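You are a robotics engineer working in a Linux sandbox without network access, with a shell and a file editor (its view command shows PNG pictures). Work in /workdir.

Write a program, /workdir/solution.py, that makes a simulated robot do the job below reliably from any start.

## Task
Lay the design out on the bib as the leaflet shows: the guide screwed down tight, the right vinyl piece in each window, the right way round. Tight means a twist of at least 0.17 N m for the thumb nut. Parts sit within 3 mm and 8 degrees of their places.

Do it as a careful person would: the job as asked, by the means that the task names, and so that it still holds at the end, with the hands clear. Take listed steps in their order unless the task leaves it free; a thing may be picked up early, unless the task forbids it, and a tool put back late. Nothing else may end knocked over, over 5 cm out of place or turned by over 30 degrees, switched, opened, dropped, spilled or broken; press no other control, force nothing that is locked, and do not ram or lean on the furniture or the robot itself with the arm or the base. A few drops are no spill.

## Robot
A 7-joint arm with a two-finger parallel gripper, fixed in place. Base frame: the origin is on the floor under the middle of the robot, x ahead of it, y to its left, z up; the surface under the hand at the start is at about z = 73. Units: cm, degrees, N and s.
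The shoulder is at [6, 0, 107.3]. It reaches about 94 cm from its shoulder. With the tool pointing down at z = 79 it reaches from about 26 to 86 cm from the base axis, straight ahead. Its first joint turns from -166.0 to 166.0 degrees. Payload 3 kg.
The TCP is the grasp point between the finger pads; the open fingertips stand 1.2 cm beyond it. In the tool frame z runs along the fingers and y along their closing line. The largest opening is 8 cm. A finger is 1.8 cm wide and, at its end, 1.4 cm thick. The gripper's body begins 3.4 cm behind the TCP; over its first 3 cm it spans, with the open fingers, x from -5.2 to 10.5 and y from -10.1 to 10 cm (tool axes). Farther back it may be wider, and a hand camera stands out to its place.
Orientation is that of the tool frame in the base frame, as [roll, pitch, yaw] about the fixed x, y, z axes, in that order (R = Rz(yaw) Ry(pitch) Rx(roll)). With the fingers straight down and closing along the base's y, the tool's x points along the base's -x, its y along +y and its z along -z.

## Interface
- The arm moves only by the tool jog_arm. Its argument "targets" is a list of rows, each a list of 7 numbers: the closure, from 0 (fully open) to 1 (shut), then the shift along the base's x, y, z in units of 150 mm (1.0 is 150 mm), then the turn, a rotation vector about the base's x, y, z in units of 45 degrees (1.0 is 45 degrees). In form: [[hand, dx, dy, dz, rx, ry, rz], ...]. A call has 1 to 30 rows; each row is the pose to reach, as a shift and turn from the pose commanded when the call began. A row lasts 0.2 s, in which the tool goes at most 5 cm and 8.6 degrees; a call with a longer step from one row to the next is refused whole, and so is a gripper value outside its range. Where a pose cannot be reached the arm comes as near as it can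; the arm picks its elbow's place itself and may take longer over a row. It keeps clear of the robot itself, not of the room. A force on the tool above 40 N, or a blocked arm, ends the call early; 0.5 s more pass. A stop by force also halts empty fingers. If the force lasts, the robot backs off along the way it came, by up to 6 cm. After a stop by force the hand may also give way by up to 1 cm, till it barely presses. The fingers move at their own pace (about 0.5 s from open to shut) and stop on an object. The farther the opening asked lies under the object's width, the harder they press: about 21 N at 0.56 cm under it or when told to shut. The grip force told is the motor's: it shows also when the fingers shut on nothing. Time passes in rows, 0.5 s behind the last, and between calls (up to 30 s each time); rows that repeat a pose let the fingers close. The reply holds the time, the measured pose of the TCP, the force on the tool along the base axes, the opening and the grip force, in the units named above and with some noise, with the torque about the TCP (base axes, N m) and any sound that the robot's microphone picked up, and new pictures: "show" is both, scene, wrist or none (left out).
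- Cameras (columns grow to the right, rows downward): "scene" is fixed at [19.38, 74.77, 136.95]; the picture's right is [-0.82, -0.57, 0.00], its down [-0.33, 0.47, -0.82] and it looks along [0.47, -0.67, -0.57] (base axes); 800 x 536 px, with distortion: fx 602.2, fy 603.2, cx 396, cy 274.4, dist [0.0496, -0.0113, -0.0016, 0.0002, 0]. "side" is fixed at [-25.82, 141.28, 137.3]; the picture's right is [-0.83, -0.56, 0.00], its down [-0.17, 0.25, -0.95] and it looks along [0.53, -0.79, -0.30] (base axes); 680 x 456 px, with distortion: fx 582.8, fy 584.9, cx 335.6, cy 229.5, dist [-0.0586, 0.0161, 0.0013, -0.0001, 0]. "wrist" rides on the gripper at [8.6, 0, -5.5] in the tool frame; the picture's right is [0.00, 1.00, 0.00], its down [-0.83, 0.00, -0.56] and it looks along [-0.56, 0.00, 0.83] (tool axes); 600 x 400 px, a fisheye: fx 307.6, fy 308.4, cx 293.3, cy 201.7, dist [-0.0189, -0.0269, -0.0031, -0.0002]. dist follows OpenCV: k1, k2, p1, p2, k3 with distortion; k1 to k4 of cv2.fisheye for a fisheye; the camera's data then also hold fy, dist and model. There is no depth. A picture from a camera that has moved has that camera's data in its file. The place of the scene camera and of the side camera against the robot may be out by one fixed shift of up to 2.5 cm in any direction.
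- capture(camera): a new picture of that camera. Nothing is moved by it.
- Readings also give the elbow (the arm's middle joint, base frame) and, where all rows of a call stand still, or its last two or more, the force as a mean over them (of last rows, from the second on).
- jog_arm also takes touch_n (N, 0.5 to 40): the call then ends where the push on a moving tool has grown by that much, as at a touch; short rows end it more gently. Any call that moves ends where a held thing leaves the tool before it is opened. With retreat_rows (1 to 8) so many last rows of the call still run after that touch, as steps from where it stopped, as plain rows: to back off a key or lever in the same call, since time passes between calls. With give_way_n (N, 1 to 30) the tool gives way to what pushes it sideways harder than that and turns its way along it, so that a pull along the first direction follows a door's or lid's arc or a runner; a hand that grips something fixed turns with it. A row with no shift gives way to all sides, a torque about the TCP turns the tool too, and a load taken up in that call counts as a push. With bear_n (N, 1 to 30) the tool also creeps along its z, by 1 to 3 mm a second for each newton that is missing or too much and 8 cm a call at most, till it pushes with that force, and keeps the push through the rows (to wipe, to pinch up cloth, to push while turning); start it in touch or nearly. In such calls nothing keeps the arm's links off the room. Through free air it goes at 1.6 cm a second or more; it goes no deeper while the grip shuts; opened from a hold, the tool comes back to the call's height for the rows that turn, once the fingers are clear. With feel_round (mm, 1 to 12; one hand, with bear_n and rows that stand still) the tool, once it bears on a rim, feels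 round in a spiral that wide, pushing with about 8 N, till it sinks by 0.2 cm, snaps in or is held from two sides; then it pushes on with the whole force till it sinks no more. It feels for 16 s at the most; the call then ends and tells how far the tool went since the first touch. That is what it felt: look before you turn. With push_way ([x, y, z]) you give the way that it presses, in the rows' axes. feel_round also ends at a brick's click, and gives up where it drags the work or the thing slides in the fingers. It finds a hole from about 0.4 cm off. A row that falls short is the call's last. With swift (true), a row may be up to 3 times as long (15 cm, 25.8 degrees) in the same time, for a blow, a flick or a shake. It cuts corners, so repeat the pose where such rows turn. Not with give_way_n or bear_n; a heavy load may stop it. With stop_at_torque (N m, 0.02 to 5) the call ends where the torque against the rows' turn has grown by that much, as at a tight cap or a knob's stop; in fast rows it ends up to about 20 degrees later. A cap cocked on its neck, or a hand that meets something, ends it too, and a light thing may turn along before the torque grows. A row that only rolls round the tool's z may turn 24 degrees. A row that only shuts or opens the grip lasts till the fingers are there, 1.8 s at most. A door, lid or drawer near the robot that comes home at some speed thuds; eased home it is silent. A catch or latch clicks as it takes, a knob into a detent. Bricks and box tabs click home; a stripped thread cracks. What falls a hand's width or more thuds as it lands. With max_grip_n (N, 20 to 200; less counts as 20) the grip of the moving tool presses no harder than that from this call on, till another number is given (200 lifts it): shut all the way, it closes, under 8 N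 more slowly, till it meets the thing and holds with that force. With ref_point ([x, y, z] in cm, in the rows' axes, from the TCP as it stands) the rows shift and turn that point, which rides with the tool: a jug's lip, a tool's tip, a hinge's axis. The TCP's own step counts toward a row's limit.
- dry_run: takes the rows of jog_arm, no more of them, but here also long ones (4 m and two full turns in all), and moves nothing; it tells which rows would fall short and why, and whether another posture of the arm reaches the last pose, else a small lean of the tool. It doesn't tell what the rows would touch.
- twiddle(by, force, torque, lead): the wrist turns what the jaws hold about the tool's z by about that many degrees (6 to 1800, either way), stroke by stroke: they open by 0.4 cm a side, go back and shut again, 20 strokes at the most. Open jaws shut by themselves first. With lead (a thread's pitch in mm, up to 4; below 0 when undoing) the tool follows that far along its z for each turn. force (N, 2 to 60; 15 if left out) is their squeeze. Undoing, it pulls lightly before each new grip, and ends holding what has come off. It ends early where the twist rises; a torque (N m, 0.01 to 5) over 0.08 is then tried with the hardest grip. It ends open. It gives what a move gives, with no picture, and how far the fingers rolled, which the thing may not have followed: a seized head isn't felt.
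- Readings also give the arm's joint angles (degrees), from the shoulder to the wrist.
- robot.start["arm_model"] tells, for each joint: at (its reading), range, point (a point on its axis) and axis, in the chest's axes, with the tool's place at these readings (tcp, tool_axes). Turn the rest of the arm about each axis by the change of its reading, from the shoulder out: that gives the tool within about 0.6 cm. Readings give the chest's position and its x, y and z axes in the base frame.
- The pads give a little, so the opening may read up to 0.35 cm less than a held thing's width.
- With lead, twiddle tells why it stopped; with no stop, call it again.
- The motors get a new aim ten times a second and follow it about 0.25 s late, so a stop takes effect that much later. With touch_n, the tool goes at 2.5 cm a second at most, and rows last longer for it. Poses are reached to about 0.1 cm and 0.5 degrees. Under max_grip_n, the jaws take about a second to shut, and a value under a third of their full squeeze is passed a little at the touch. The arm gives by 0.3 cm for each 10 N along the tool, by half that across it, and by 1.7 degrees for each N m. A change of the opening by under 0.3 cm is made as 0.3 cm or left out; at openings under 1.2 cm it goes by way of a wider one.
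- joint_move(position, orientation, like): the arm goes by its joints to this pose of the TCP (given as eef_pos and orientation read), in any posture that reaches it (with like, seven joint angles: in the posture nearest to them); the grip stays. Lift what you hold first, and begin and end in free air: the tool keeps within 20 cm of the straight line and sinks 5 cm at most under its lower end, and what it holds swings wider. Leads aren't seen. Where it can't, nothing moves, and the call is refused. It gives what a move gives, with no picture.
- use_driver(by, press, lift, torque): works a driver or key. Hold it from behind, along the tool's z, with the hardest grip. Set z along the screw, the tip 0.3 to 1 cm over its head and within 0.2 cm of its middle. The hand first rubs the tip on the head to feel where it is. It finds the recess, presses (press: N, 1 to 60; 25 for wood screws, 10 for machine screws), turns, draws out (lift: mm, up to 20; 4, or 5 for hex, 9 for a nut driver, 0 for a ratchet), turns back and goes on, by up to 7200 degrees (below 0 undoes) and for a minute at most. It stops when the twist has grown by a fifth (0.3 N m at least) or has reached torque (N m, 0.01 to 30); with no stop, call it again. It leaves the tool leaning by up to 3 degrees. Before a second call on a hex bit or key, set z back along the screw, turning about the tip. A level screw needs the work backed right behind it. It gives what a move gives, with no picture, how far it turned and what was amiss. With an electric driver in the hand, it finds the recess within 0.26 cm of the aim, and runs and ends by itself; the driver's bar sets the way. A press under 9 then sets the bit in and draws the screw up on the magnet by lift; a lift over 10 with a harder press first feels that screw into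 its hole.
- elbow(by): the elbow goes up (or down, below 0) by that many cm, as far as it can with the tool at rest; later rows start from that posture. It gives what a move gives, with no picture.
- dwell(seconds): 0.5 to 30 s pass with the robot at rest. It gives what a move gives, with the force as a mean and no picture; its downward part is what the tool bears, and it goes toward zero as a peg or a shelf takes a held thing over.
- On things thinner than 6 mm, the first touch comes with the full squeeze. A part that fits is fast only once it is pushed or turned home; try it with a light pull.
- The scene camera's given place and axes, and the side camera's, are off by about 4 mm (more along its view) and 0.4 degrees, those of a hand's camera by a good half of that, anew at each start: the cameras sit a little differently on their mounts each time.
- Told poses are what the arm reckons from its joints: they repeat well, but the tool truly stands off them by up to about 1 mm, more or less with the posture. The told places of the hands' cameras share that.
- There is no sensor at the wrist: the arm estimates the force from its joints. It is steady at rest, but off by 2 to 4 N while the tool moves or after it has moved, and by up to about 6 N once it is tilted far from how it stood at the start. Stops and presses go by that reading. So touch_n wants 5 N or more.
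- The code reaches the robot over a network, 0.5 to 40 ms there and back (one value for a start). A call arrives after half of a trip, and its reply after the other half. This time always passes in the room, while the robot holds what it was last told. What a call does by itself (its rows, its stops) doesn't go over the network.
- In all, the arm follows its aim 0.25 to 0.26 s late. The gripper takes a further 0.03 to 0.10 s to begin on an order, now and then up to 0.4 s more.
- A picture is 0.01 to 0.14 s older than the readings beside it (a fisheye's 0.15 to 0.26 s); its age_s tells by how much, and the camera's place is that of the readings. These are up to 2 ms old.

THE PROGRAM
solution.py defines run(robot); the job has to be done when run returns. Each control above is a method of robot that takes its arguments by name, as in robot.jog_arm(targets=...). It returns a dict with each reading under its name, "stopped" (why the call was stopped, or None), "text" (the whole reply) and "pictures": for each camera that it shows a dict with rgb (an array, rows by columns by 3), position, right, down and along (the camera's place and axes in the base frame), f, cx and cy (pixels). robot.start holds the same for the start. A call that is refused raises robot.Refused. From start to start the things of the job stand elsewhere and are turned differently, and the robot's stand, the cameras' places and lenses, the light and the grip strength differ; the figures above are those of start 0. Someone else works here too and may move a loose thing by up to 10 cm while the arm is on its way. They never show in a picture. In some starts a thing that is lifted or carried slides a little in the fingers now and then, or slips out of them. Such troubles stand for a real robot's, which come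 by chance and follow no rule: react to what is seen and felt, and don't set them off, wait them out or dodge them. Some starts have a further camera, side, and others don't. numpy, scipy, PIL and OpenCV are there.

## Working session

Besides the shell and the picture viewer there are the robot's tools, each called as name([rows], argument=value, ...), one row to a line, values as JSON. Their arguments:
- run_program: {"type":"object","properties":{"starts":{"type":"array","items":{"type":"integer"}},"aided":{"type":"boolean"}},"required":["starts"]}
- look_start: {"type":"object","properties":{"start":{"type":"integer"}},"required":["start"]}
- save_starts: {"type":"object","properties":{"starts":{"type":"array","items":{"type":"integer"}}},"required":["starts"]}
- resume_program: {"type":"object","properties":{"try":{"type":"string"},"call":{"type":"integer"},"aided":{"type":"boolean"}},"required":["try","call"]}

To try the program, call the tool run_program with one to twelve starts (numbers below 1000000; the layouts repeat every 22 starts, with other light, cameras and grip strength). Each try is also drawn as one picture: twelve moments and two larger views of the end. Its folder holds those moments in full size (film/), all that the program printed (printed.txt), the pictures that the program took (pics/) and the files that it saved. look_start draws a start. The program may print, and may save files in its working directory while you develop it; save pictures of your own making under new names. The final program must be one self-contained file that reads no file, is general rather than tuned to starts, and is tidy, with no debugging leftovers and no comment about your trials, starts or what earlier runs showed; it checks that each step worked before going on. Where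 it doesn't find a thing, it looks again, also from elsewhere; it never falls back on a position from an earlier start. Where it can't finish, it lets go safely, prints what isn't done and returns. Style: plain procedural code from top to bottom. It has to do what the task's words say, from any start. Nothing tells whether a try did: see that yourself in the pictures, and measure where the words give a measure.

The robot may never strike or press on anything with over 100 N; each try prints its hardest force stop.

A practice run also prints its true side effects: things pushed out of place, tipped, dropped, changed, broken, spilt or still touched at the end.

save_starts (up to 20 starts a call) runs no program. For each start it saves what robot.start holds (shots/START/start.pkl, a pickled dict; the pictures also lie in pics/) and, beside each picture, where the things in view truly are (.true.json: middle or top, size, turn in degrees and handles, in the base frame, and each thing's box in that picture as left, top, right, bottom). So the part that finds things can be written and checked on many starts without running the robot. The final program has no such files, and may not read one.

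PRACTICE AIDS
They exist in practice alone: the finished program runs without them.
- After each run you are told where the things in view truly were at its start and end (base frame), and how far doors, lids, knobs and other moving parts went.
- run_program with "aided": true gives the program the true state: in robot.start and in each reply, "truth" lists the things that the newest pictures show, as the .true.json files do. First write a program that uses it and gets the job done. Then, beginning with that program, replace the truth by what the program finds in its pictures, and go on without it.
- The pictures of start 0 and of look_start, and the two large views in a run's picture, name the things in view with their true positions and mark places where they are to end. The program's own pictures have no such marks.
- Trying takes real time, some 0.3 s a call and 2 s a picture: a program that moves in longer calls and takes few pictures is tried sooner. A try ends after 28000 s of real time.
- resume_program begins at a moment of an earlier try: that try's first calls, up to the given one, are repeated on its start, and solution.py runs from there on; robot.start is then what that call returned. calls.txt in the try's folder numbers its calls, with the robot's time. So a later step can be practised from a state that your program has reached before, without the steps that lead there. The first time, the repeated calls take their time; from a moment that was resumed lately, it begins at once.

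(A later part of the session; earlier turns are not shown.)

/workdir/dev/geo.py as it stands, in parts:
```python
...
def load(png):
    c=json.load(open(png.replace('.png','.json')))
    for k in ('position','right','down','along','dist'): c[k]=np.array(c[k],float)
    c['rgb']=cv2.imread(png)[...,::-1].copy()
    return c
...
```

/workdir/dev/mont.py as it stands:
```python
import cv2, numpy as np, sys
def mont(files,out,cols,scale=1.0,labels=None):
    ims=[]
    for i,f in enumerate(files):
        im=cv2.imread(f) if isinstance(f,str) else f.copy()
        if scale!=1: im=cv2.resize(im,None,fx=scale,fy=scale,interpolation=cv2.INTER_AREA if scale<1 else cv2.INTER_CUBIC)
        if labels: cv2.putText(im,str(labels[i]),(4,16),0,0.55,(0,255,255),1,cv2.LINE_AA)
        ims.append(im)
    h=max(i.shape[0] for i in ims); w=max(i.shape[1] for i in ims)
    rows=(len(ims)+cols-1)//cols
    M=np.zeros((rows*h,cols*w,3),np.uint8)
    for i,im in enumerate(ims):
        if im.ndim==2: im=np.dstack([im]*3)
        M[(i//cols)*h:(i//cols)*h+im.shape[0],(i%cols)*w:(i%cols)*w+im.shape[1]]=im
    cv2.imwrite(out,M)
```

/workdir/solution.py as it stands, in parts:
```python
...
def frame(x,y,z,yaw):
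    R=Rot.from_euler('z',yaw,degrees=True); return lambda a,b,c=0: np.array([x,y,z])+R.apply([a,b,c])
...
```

```bash
cd /workdir; cat runs/014_start0/printed.txt | cut -c1-150
```

```text
grip 0 eef_pos: [69.99, 2.99, 79.99] | orientation: [179.9, -0.1, -92.0] | mean force: [-1.75, -0.61, 0.19] | moment: [0.16, -0.01, 0.04] | grip_width
step 0.12
[0.   0.   0.12] [-0.02  0.   -0.02] [-0.1  0.1 -0. ] [3.9, 38.2, -1.2, 105.7, 1.1, 36.2, -85.9] 6.0
[0. 0. 0.] [-0.02 -0.01 -0.01] [-0.1  0.1 -0. ] [3.8, 38.4, -1.2, 105.7, 1.1, 36.1, -85.9] 6.7
[0.   0.   0.12] [-0.01 -0.02 -0.03] [-0.1  0.1 -0. ] [3.8, 38.2, -1.2, 105.7, 1.0, 36.2, -85.9] 7.4
[0. 0. 0.] [-0.03 -0.01 -0.01] [-0.1  0.1 -0. ] [3.8, 38.4, -1.2, 105.7, 1.0, 36.1, -85.9] 8.2
[0.   0.   0.12] [-0.02  0.   -0.02] [-0.1  0.1 -0. ] [3.8, 38.2, -1.2, 105.7, 1.0, 36.2, -85.9] 8.9
[0. 0. 0.] [-0.04  0.    0.  ] [-0.1  0.1 -0. ] [3.8, 38.4, -1.2, 105.7, 1.0, 36.1, -85.9] 9.6
[0.   0.   0.12] [0.   0.   0.02] [-0.1  0.1 -0. ] [3.8, 38.2, -1.2, 105.7, 1.0, 36.2, -85.9] 10.3
[0. 0. 0.] [-0.01  0.    0.02] [-0.1  0.1 -0. ] [3.8, 38.3, -1.2, 105.7, 1.0, 36.1, -85.9] 11.1
step 0.3
[0.  0.  0.3] [-0.03  0.   -0.03] [-0.1  0.1 -0. ] [3.8, 38.0, -1.1, 105.8, 1.0, 36.3, -85.9] 11.8
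[0. 0. 0.] [-0.01  0.    0.02] [-0.1  0.1 -0. ] [3.8, 38.3, -1.1, 105.7, 1.0, 36.1, -85.9] 12.5
[0.  0.  0.3] [-0.04  0.01 -0.  ] [-0.1  0.1 -0. ] [3.8, 38.0, -1.1, 105.9, 1.0, 36.3, -85.9] 13.2
[0. 0. 0.] [-0.02 -0.01  0.03] [-0.1  0.1 -0. ] [3.8, 38.3, -1.1, 105.8, 1.0, 36.0, -85.8] 13.9
[0.  0.  0.3] [-0.05  0.   -0.  ] [-0.1  0.1 -0. ] [3.8, 38.0, -1.1, 105.9, 0.9, 36.3, -85.8] 14.7
[0. 0. 0.] [-0.03  0.   -0.04] [-0.1  0.1 -0. ] [3.7, 38.4, -1.1, 105.7, 0.9, 36.0, -85.8] 15.4
[0.  0.  0.3] [-0.05 -0.01 -0.05] [-0.1  0.1 -0. ] [3.7, 38.0, -1.1, 105.8, 0.9, 36.3, -85.8] 16.1
[0. 0. 0.] [-0.03 -0.01  0.02] [-0.1  0.1 -0. ] [3.7, 38.3, -1.0, 105.8, 0.9, 36.1, -85.8] 16.8
step 1
[0. 0. 1.] [-0.03  0.01  0.07] [-0.1  0.1 -0. ] [3.7, 37.1, -1.0, 106.1, 0.8, 36.9, -85.8] 17.6
[0. 0. 0.] [-0.03 -0.02  0.04] [-0.1  0.1 -0. ] [3.6, 38.3, -0.9, 105.8, 0.8, 36.1, -85.7] 18.3
[0. 0. 1.] [-0.05 -0.01 -0.01] [-0.1  0.1 -0. ] [3.6, 37.1, -0.9, 106.1, 0.7, 36.9, -85.7] 19.0
[0. 0. 0.] [-0.05  0.01  0.01] [-0.1  0.1 -0. ] [3.5, 38.3, -0.8, 105.8, 0.7, 36.0, -85.7] 19.7
[0. 0. 1.] [-0.04  0.    0.01] [-0.1  0.1 -0. ] [3.5, 37.1, -0.8, 106.0, 0.6, 37.0, -85.6] 20.6
[0. 0. 0.] [-0.01  0.01  0.04] [-0.1  0.1 -0. ] [3.4, 38.3, -0.7, 105.7, 0.6, 36.1, -85.6] 21.3
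[0. 0. 1.] [-0.04 -0.02 -0.06] [-0.1  0.1 -0. ] [3.4, 37.2, -0.7, 106.0, 0.5, 36.9, -85.5] 22.1
[0. 0. 0.] [-0.01  0.01 -0.02] [-0.1  0.1 -0. ] [3.3, 38.4, -0.6, 105.7, 0.4, 36.1, -85.5] 22.8
slow
[0. 0. 1.] [-0.03  0.02  0.01] [-0.1  0.1 -0. ] [3.3, 37.1, -0.6, 106.0, 0.4, 37.0, -85.5] 25.3
[0. 0. 0.] [-0.05 -0.01 -0.02] [-0.1  0.1 -0. ] [3.2, 38.3, -0.5, 105.8, 0.3, 36.0, -85.5] 27.8
[0. 0. 1.] [ 0.   -0.02  0.01] [-0.1  0.1 -0. ] [3.1, 37.2, -0.5, 106.0, 0.3, 37.0, -85.4] 30.4
[0. 0. 0.] [ 0.   -0.03 -0.01] [-0.1  0.1 -0. ] [3.1, 38.4, -0.4, 105.7, 0.2, 36.1, -85.4] 32.9
[0. 0. 1.] [ 0.02  0.01 -0.02] [-0.1  0.1 -0. ] [3.1, 37.2, -0.4, 105.9, 0.2, 37.0, -85.3] 35.4
[0. 0. 0.] [ 0.03 -0.03  0.06] [-0.1  0.1 -0. ] [4.2, 38.4, -1.5, 105.6, 1.4, 36.2, -86.2] 37.9
touch
[0. 0. 1.] [ 0.05 -0.02  0.02] [-0.1  0.1 -0. ] [4.1, 37.2, -1.5, 105.9, 1.3, 37.0, -86.1] 38.8
[0. 0. 0.] [ 0.02 -0.01  0.02] [-0.1  0.1 -0. ] [4.1, 38.4, -1.4, 105.7, 1.3, 36.1, -86.1] 39.8
[0. 0. 1.] [ 0.   -0.01  0.  ] [-0.1  0.1 -0. ] [4.0, 37.2, -1.4, 106.0, 1.2, 37.0, -86.0] 40.7
[0. 0. 0.] [-0.01 -0.03 -0.05] [-0.1  0.1 -0. ] [4.0, 38.4, -1.3, 105.7, 1.2, 36.0, -86.0] 41.6
[0. 0. 1.] [-0.03 -0.03 -0.02] [-0.1  0.1 -0. ] [3.9, 37.2, -1.3, 106.0, 1.1, 36.9, -86.0] 42.5
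[0. 0. 0.] [-0.04 -0.02 -0.01] [-0.1  0.1 -0. ] [3.9, 38.3, -1.2, 105.8, 1.1, 36.0, -85.9] 43.5
down
[ 0.    0.   -0.11] [ 0.   -0.01  0.02] [-0.1  0.1 -0. ] [3.9, 38.5, -1.2, 105.6, 1.1, 36.0, -85.9] 44.2
[ 0.    0.   -0.22] [-0.02 -0.01  0.  ] [-0.1  0.1 -0. ] [3.8, 38.6, -1.2, 105.6, 1.1, 35.9, -85.9] 44.9
[ 0.    0.   -0.33] [0.01 0.   0.02] [-0.1  0.1 -0. ] [3.8, 38.8, -1.2, 105.5, 1.1, 35.8, -85.9] 45.6
[ 0.    0.   -0.44] [0.   0.02 0.01] [-0.1  0.1 -0. ] [3.8, 38.9, -1.2, 105.5, 1.1, 35.7, -85.9] 46.3
[ 0.    0.   -0.55] [ 0.01 -0.01  0.02] [-0.1  0.1 -0. ] [3.8, 39.0, -1.2, 105.5, 1.1, 35.6, -85.9] 47.1
[ 0.    0.   -0.66] [0.01 0.   0.01] [-0.1  0.1 -0. ] [3.8, 39.2, -1.2, 105.4, 1.1, 35.6, -85.9] 47.8
[ 0.    0.   -0.77] [0.   0.   0.02] [-0.1  0.1 -0. ] [3.8, 39.3, -1.1, 105.4, 1.0, 35.5, -85.9] 48.5
[ 0.    0.   -0.88] [-0.01 -0.01  0.03] [-0.1  0.1 -0. ] [3.8, 39.4, -1.1, 105.4, 1.0, 35.3, -85.9] 49.2
FORCE 16.1 0.0
```

```bash
cd /workdir; python - <<'E'
import pickle,json
st=pickle.load(open('shots/0/start.pkl','rb'))
print(st['arm_model'])
for s in (0,3,8,14,20,5):
  for c in ('scene','side'):
    d=json.load(open(f'shots/{s}/pics/000_{c}.true.json'))
    print(s,c,[(t['name'],t['centre'],t.get('size'),t['yaw']) for t in d['things'] if 'leaf' in t['name'] or 'tray' in t['name']])
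print(d['things'][0])
E
python - <<'E'
import sys; sys.path.insert(0,'/workdir/dev')
import cv2
from mont import mont
ims=[]
for s,c in ((0,'scene'),(0,'side'),(5,'scene'),(20,'scene'),(9,'side'),(11,'side')):
    im=cv2.imread(f'/workdir/shots/{s}/pics/000_{c}.png'); ims.append(im[:456,:800])
mont(ims,'/workdir/dev/a.png',2,1)
E
```

```text
{'at': [-1.31, -19.03, -16.15, 149.27, -6.89, 49.26, -12.14], 'range': [[-164.0, 164.0], [-99.0, 99.0], [-164.0, 164.0], [6.0, 174.0], [-164.0, 164.0], [-33.0, 179.0], [-209.0, 119.0]], 'point': [[6.0, 0.0, 0.0], [6.0, 0.0, 0.0], [-4.3, 0.24, 29.87], [3.14, -2.23, 32.46], [36.6, -10.43, 13.6], [36.6, -10.43, 13.6], [45.21, -12.28, 2.9]], 'axis': [[0.0, 0.0, 1.0], [0.0229, 0.9997, 0.0], [-0.3259, 0.0075, 0.9454], [0.285, 0.9542, 0.0907], [0.7408, -0.1592, -0.6526], [0.21, 0.9777, -0.0002], [-0.0001, -0.0002, -1.0]], 'slides': [False, False, False, False, False, False, False], 'tcp': [45.2, -12.28, -7.1], 'tool_axes': [[-1.0, -0.0004, 0.0001], [-0.0004, 1.0, -0.0002], [-0.0001, -0.0002, -1.0]]}
0 scene [('transfer tray', [70.0, -28.0, 73.6], [26.0, 32.0, 1.3], -90.0)]
0 side [('transfer tray', [70.0, -28.0, 73.6], [26.0, 32.0, 1.3], -90.0)]
3 scene []
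3 side []
8 scene [('guide tray', [69.1, 44.3, 73.6], [26.0, 32.0, 1.3], -94.0)]
8 side [('guide tray', [69.1, 44.3, 73.6], [26.0, 32.0, 1.3], -94.0)]
14 scene [('guide tray', [69.2, 39.5, 73.6], [26.0, 32.0, 1.3], -93.0)]
14 side [('guide tray', [69.2, 39.5, 73.6], [26.0, 32.0, 1.3], -93.0)]
20 scene [('guide tray', [69.0, 33.5, 73.6], [26.0, 32.0, 1.3], -89.0)]
20 side [('guide tray', [69.0, 33.5, 73.6], [26.0, 32.0, 1.3], -89.0)]
5 scene []
5 side []
{'name': 'pressing jig', 'centre': [62.5, 0.4, 75.0], 'size': [32.0, 22.0, 4.1], 'yaw': -160.0, 'tilt': 0, 'foot_top_z': [73.0, 77.1], 'box': [259, 213, 449, 295]}
```

View /workdir/dev/a.png

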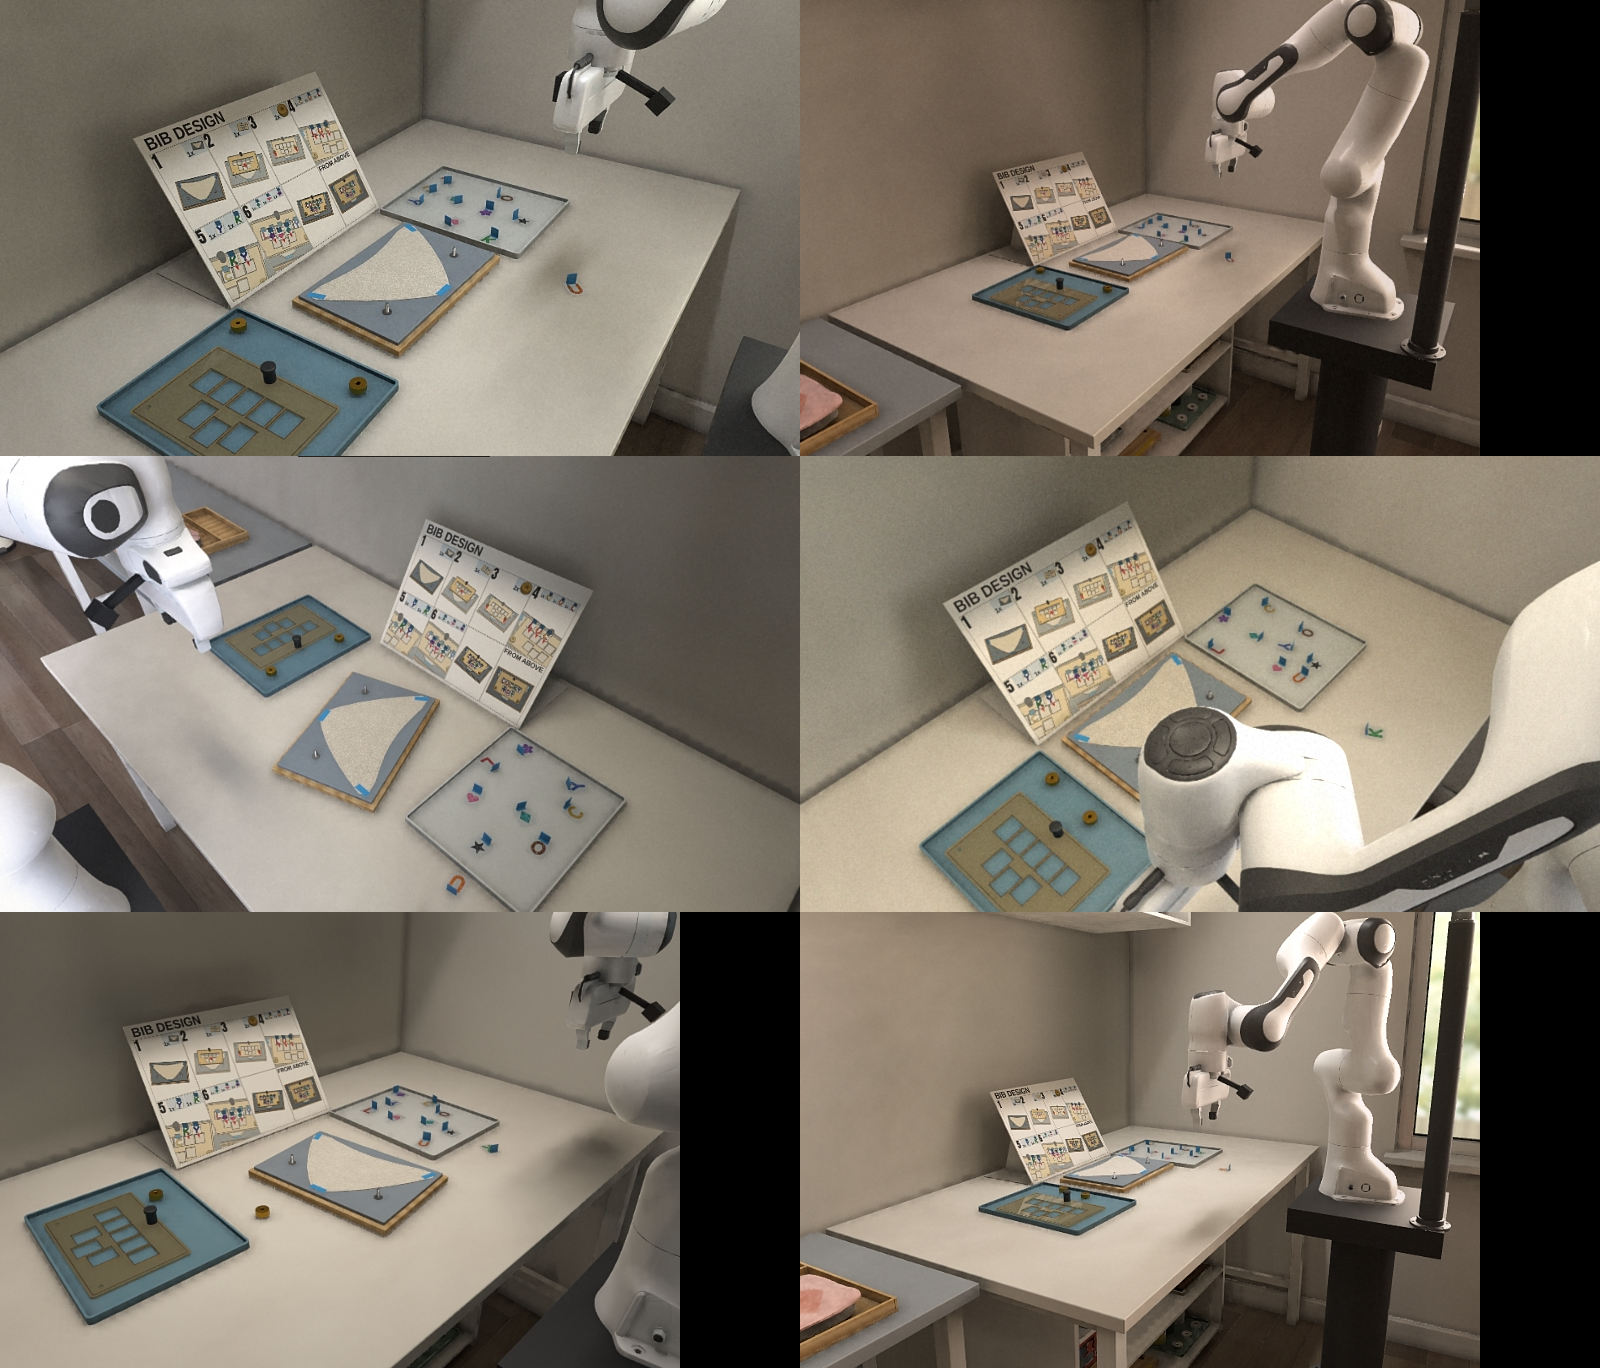

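```bash
cd /workdir; cat > dev/feas.py <<'E'
import json,numpy as np
from scipy.spatial.transform import Rotation as Rot
DOWN=np.diag([-1.,1,-1]);SH=np.array([6,0,107.3])
def hand(yaw,pitch=0,roll=0): return Rot.from_euler('ZYX',[yaw,-pitch,roll],degrees=True).as_matrix()@DOWN
def reach(p,R):
    z=R[:,2];v=p-21*z-SH;a=v@z;u=v-a*z;n=np.linalg.norm(u);u/=n
    w=np.degrees(np.arctan2(np.cross(u,-R[:,0])@-z,u@-R[:,0]))
    return np.hypot(n-8.8,a),(w+135)%360-135
HULL=np.array([(x,y,z) for x in(-3.4,3.4) for y in(-10.2,10.2) for z in(-3.4,-9)]+[(-5.2,y,-3.4) for y in(-3,3)]+[(10.6,y,z) for y in(-2,2) for z in(-3.4,-8)])
def clear(p,R,ly):
    P=p+HULL@R.T
    P=np.concatenate([P]+[(P[i]+P[j])[None]/2 for i in range(16) for j in range(i)])
    d=(86.4+(P[:,2]-73)*.52-P[:,0])*.887
    d=np.maximum(d,abs(P[:,1]-ly)-21)
    return min(d.min(),P[:,2].min()-75.7)
if __name__=='__main__':
  for s in range(22):
    T={}
    for c in ('scene','side','wrist'):
        try: d=json.load(open(f'shots/{s}/pics/000_{c}.true.json'))
        except: continue
        for t in d['things']: T[(t['name'],tuple(t['centre']))]=t
    ly={0:-28,1:-23,2:-23,3:-28,4:-13,5:-33,6:-23,7:-23,8:-23,9:-28,10:-23,11:-18,12:-33,13:-28,14:-28,15:-23,16:-18,17:-23,18:-33,19:-28,20:-33,21:-13}[s]+32.5
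    o=[]
    for t in T.values():
        a=np.radians(t['yaw']);ey=np.array([-np.sin(a),np.cos(a),0]);c=np.array(t['centre']);c[2]=t['foot_top_z'][0]
        if 'vinyl' in t['name']: g=c+1.75*ey+[0,0,1.4];D=range(-60,61,5);n='p'
        elif 'nut' in t['name']: g=c+[0,0,.9];D=range(-90,90,10);n='nut'
        elif 'placement' in t['name']: g=c+6.7*ey+[0,0,1.3];D=range(-90,90,10);n='knob'
        else: continue
        best=None
        for side in(0,180):
            for d in D:
                for pitch in range(-35,36,5):
                    cost=abs(d)*(n!='nut')*2+abs(pitch)
                    if best and cost>=best[0]: continue
                    R=hand(t['yaw']+side+d,pitch);p=g-R[:,2]*.55
                    r,w=reach(p,R)
                    if r<71.4 and -108<w<198 and clear(p,R,ly)>.5: best=(cost,d,pitch,round(w))
        if best is None or best[0]>0: o.append(f"{n}({g[0]:.0f},{g[1]:.0f}) {best and best[1:]}")
    print(s,' '.join(o))
E
python dev/feas.py
```

```text
Traceback (most recent call last):
  File "/workdir/dev/feas.py", line 39, in <module>
    if r<71.4 and -108<w<198 and clear(p,R,ly)>.5: best=(cost,d,pitch,round(w))
                                 ~~~~~^^^^^^^^
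  File "/workdir/dev/feas.py", line 12, in clear
    P=np.concatenate([P]+[(P[i]+P[j])[None]/2 for i in range(16) for j in range(i)])
                           ~^^^
IndexError: index 14 is out of bounds for axis 0 with size 14
```

```bash
cd /workdir; sed -i 's/range(16)/range(14)/' dev/feas.py; python dev/feas.py
```

```text
0 p(80,-34) (0, -25, -105) p(81,-29) (-10, -15, -100) nut(82,29) (-80, 5, -15)
1 p(84,-31) (-40, -20, 197)
2 p(81,-29) (0, 5, 37) p(83,-25) (0, -5, 181)
3 
4 knob(70,48) (0, -5, 142) nut(75,43) (-90, 10, -35)
5 p(81,-37) (55, -25, 115) p(77,-39) (0, 10, 26) p(82,-25) (-15, 10, 85)
6 nut(80,32) (-90, 5, -5)
7 p(84,-24) (15, -20, 101) p(81,-31) (0, -5, 198) nut(81,35) (-30, 10, -11)
8 p(85,-31) (5, -25, 130)
9 p(84,-38) None nut(79,34) (-10, -5, 154)
10 p(81,-30) (0, 10, -64) knob(73,53) (40, -20, 172)
11 p(82,-26) (0, 5, 4) p(80,-9) (0, -20, -57)
12 p(82,-40) None
13 p(83,-29) (0, 10, 13) nut(82,31) (-70, -10, 148)
14 p(81,-36) (15, -25, 112)
15 p(82,-30) (-10, -25, -103) p(84,-19) (0, 5, 61) knob(68,51) (0, 5, -43)
16 knob(72,46) (0, -5, 145) nut(75,40) (-90, 5, 61)
17 p(84,-16) (35, 10, 2) p(83,-23) (0, 10, -81) nut(79,32) (-90, 5, -47)
18 p(84,-39) None nut(83,24) (30, 5, -43)
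19 p(81,-20) (-15, 0, -78) p(84,-29) (-45, -15, 195) p(80,-37) (0, -10, 166)
20 p(80,-22) (-20, 0, -90) p(80,-42) (35, -25, 127) p(84,-33) (-25, -20, 194)
21 knob(70,48) (0, -5, 142)
```

```bash
cd /workdir; python - <<'E'
s=open('dev/feas.py').read()
s=s.replace("""                for pitch in range(-35,36,5):
                    cost=abs(d)*(n!='nut')*2+abs(pitch)""","""                for pitch,roll in [(a,b) for a in range(-30,31,5) for b in ((0,-4,4,-8,8,-12,12,-16,16) if n=='p' else (0,))]:
                    cost=abs(d)*(n!='nut')*1+abs(pitch)*.5+abs(roll)*3+(d/10)**2*(n=='p')+(roll/3)**2""").replace("d,pitch);p","d,pitch,roll);p").replace("(cost,d,pitch,round(w))","(cost,d,pitch,roll,round(w))").replace("best[0]>0","best[0]>10").replace("71.4","71.5")
s=s.replace("""{n}({g[0]:.0f},{g[1]:.0f})""","""{n}({c[0]:.1f},{c[1]:.1f},{t['yaw']})""")
open('dev/feas2.py','w').write(s)
E
python dev/feas2.py
```

```text
0 p(82.6,-29.6,63.0) (0, 0, -4, 84)
1 p(83.2,-29.7,-148.0) (-40, -20, 0, 197)
2 
3 
4 
5 p(82.4,-37.8,46.0) (0, 5, -12, 72) p(83.3,-25.8,77.0) (0, 0, -4, 96)
6 
7 p(81.9,-23.2,-102.0) (5, 10, 4, -84)
8 p(83.2,-31.8,-66.0) (5, -25, 0, 130)
9 p(82.1,-37.3,-98.0) (60, -25, 0, 164)
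10 knob(71.6,46.7,-8.0) (40, -20, 0, 172)
11 
12 p(80.6,-39.5,-111.0) None
13 
14 p(82.7,-35.8,83.0) (15, -25, 0, 112)
15 p(80.7,-28.8,-126.0) (-10, -20, 0, -106)
16 
17 p(83.0,-17.1,-45.0) (35, 10, 0, 2)
18 p(83.4,-40.3,-19.0) None
19 p(79.3,-20.7,-78.0) (-10, -10, 0, -69) p(83.2,-28.1,-143.0) (5, 5, -12, 61)
20 p(78.2,-22.5,-87.0) (-20, 0, 0, -90) p(77.9,-41.1,-107.0) (35, -25, 0, 127) p(83.6,-31.4,-167.0) (-25, -20, 0, 194)
21 
```

```bash
mkdir -p /workdir/src; cd /workdir; cat > src/p1_geometry.py <<'E'
"""Lays the vinyl design out on the bib: guide on the studs, nuts tight, eight pieces in their windows.

Units are cm and degrees. A pose is a 4 x 4 matrix in the base frame.
"""
from types import SimpleNamespace

import cv2
import numpy as np
from scipy.ndimage import gaussian_filter1d, map_coordinates
from scipy.spatial.transform import Rotation

# The robot, from its description.
DESK = 73.0
SHOULDER = np.array([6.0, 0.0, 107.3])
WRIST_BACK, WRIST_ASIDE, WRIST_REACH = 21.0, 8.8, 71.5
WIND_MIDDLE, WIND_PLAY = 45.0, 152.0
DOWN = np.diag([-1.0, 1.0, -1.0])
UP = np.array([0.0, 0.0, 1.0])
HULL = np.array([(x, y, z) for x in (-3.3, 3.3) for y in np.linspace(-10.2, 10.2, 9) for z in (-3.6, -9.0)]
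                + [(x, y, z) for x, z in ((6.0, -6.0), (8.2, -3.4), (10.6, -4.8), (10.6, -8.0)) for y in (-1.8, 1.8)])


class Trouble(Exception):
    """A step that did not work."""


# ---------------------------------------------------------------- poses

def pose(place, turn=np.eye(3)):
    matrix = np.eye(4)
    matrix[:3, :3], matrix[:3, 3] = turn, place
    return matrix


def rotation(vector):
    return Rotation.from_rotvec(vector, degrees=True).as_matrix()


def turn_between(a, b):
    """Rotation vector, in base axes, that takes pose a to pose b."""
    return Rotation.from_matrix(b[:3, :3] @ a[:3, :3].T).as_rotvec(degrees=True)


def flat(x, y, z, yaw=0.0):
    return pose((x, y, z), rotation(UP * yaw))


def shifted(matrix, by):
    return pose(matrix[:3, 3] + by, matrix[:3, :3])


def carried(matrix, points):
    return np.asarray(points, float) @ matrix[:3, :3].T + matrix[:3, 3]


def inverse(matrix):
    return np.linalg.inv(matrix)


def heading(vector):
    return np.degrees(np.arctan2(vector[1], vector[0]))


def wrapped(angle):
    return (angle + 180.0) % 360.0 - 180.0


def slope(matrix):
    return np.degrees(np.arccos(min(1.0, abs(matrix[2, 2]))))


def levelled(matrix):
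    return flat(*matrix[:3, 3], heading(matrix[:3, 0]))


def apart(a, b):
    return np.linalg.norm(a[:2, 3] - b[:2, 3])


def hand(yaw, pitch=0.0):
    """Fingers down, turned by yaw, then pitched about their closing line (above 0 lowers the camera)."""
    return rotation(UP * yaw) @ rotation((0.0, -pitch, 0.0)) @ DOWN


def outward(place):
    way = (place - SHOULDER) * (1, 1, 0)
    return way / np.linalg.norm(way)


def lean_and_yaw(tool):
    """The tool's lean (a rotation vector) and its yaw, counted the way that the last joint is wound."""
    axis = np.cross(-UP, tool[:3, 2])
    lean = axis / max(np.linalg.norm(axis), 1e-9) * slope(tool)
    middle = heading(outward(tool[:3, 3])) + WIND_MIDDLE
    return lean, middle + wrapped(heading(-rotation(-lean) @ tool[:3, 0]) - middle)


def stretch(tool):
    """How far the wrist would be beyond its reach, and how far the last joint is from its middle."""
    along = tool[:3, 2]
    flange = tool[:3, 3] - WRIST_BACK * along - SHOULDER
    aside = flange - (flange @ along) * along
    wind = np.degrees(np.arctan2(np.cross(aside, tool[:3, 0]) @ along, -aside @ tool[:3, 0]))
    return np.hypot(np.linalg.norm(aside) - WRIST_ASIDE, flange @ along) - WRIST_REACH, abs(wrapped(wind - WIND_MIDDLE))


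def within_reach(tool):
    """The pose, drawn toward the robot as far as is needed."""
    while stretch(tool)[0] > 0:
        tool = shifted(tool, -outward(tool[:3, 3]) * (stretch(tool)[0] + 0.05))
    return tool


def route(start, goal, step=4.5, turn=8.0):
    """Poses from start to goal that ease in and out and keep the last joint within its range."""
    (lean0, yaw0), (lean1, yaw1) = lean_and_yaw(start), lean_and_yaw(goal)
    way = goal[:3, 3] - start[:3, 3]
    angle = np.hypot(np.linalg.norm(lean1 - lean0), yaw1 - yaw0)
    count = int(np.ceil(max(np.linalg.norm(way) / step, angle / turn, 1e-6)))
    speeds = np.r_[0.3, 0.7, np.ones(count - 2), 0.7, 0.3] if count > 2 else np.ones(count)
    return [within_reach(pose(start[:3, 3] + way * part,
                              rotation(lean0 + (lean1 - lean0) * part) @ hand(yaw0 + (yaw1 - yaw0) * part)))
            for part in np.cumsum(speeds[:-1]) / speeds.sum()] + [goal]

E
cat > dev/xmove.py <<'E'
import pickle
def take(s,r):
    s.reading=r; s.tool=pose(r['eef_pos'],Rotation.from_euler('xyz',r['orientation'],degrees=True).as_matrix())
def move(s,goal,step=4.5,turn=8.0,**o):
    poses=route(s.aim,goal,step,turn)
    while poses:
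        part,poses=poses[:20],poses[20:]
        rows=[[s.closure,*map(float,(p[:3,3]-s.aim[:3,3])/15),*map(float,turn_between(s.aim,p)/45)] for p in part]
        take(s,s.robot.jog_arm(targets=rows+rows[-1:]*(0 if poses else 1),**o))
        if s.reading['stopped']:
            print('STOP',s.reading['stopped']); s.aim=s.tool; return
        s.aim=part[-1]
    e=s.tool[:3,3]-goal[:3,3]
    if np.linalg.norm(e)>.15: print('ERR',e.round(2),np.round(stretch(goal),1),s.reading['joint angles'])
def jaws(s,w,n=3):
    s.closure=float(1-w/8); take(s,s.robot.jog_arm(targets=[[s.closure,0,0,0,0,0,0]]*n))
def snap(s,tag='',cam='wrist'):
    r=s.robot.capture(camera=cam)
    s.log.append(dict(tag=tag,cam=cam,pic=r['pictures'][cam],read={k:v for k,v in s.reading.items() if k not in('pictures','arm_model')},truth=r.get('truth')))
    return r
def begin(robot):
    s=SimpleNamespace(robot=robot,closure=0.,log=[]); take(s,robot.start); s.aim=s.tool; return s
def save(s): pickle.dump(s.log,open('log.pkl','wb'))
def travel(s,goal,z=84):
    a=shifted(s.aim,UP*max(0,z-s.aim[2,3])); b=shifted(goal,UP*max(0,z-goal[2,3]))
    if a[2,3]>s.aim[2,3]+.01: move(s,a)
    move(s,b)
    if b[2,3]>goal[2,3]+.01: move(s,goal)
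def aimed(t,dist,yaw,pitch,ang=26.):
    R=hand(yaw,pitch); a=np.radians(ang)
    return within_reach(pose(np.array(t)-R@(np.array([-np.sin(a),0,np.cos(a)])*dist+[8.56,0,-5.56]),R))
def things(s):
    T={}
    for t in s.robot.start['truth']+[t for l in s.log for t in l['truth']]:
        for k in [k for k in T if k[0]==t['name'] and np.hypot(k[1]-t['centre'][0],k[2]-t['centre'][1])<2]: del T[k]
        T[(t['name'],*t['centre'][:2])]=t
    return list(T.values())
def tp(t): return flat(*t['centre'][:2],t['foot_top_z'][0],t['yaw'])
E
cat > dev/x9.py <<'E'
def run(robot):
    s=begin(robot)
    jaws(s,0,5); print('FORCE',s.reading['finger_force']); jaws(s,8)
    Y=(-33,-5,23,50)
    for x,pitch,ys in ((42,-15,Y),(62,-15,Y[::-1])):
        for y in ys: move(s,pose((x,y,100),hand(0,pitch))); snap(s,'scan')
    for y in (-15,2,19,36): move(s,pose((64,y,98),hand(0,10))); snap(s,'board')
    T=things(s)
    G=tp([t for t in T if 'placement' in t['name']][0]); J=tp([t for t in T if 'pressing' in t['name']][0])
    az=heading(outward(G[:3,3]))
    for wind,pitch,d in ((0,-18,23),(-90,0,16),(-60,18,18),(10,0,15),(80,-20,22),(110,15,18),(185,0,16),(185,-22,22)):
        move(s,aimed(G[:3,3]+UP*.4,d,az+wind,pitch)); snap(s,'guide')
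    for yaw,pitch,d in ((90,-10,22),(0,-10,22)):
        move(s,aimed(J[:3,3]+UP*2.3,d,yaw,pitch)); snap(s,'jig')
    for t in sorted([t for t in T if 'nut' in t['name'] or 'vinyl' in t['name']],key=lambda t:-t['centre'][1]):
        P=tp(t); nut='nut' in t['name']
        g=carried(P,(0,0 if nut else 1.75,2.0)); az=heading(outward(g))
        yaws=[az+20] if nut else [t['yaw'],t['yaw']+180]
        yaw=min(yaws,key=lambda y:abs(wrapped(y-az-30)))
        jaws(s,4 if nut else 1.8)
        tag=f"{t['name']}|{P[0,3]}|{P[1,3]}|{P[2,3]}|{t['yaw']}"
        a=within_reach(pose(g+UP*7,hand(yaw))); 
        if a[0,3]>79 and a[1,3]>J[1,3]-32: a[0,3]=79
        travel(s,a); snap(s,tag)
        if a[0,3]<78 or a[1,3]<J[1,3]-32:
            move(s,within_reach(shifted(a,-UP*4.5))); snap(s,tag)
    move(s,shifted(s.aim,UP*8))
    save(s)
E
cat src/p1_geometry.py dev/xmove.py dev/x9.py > solution.py
```

```text
(no output)
```

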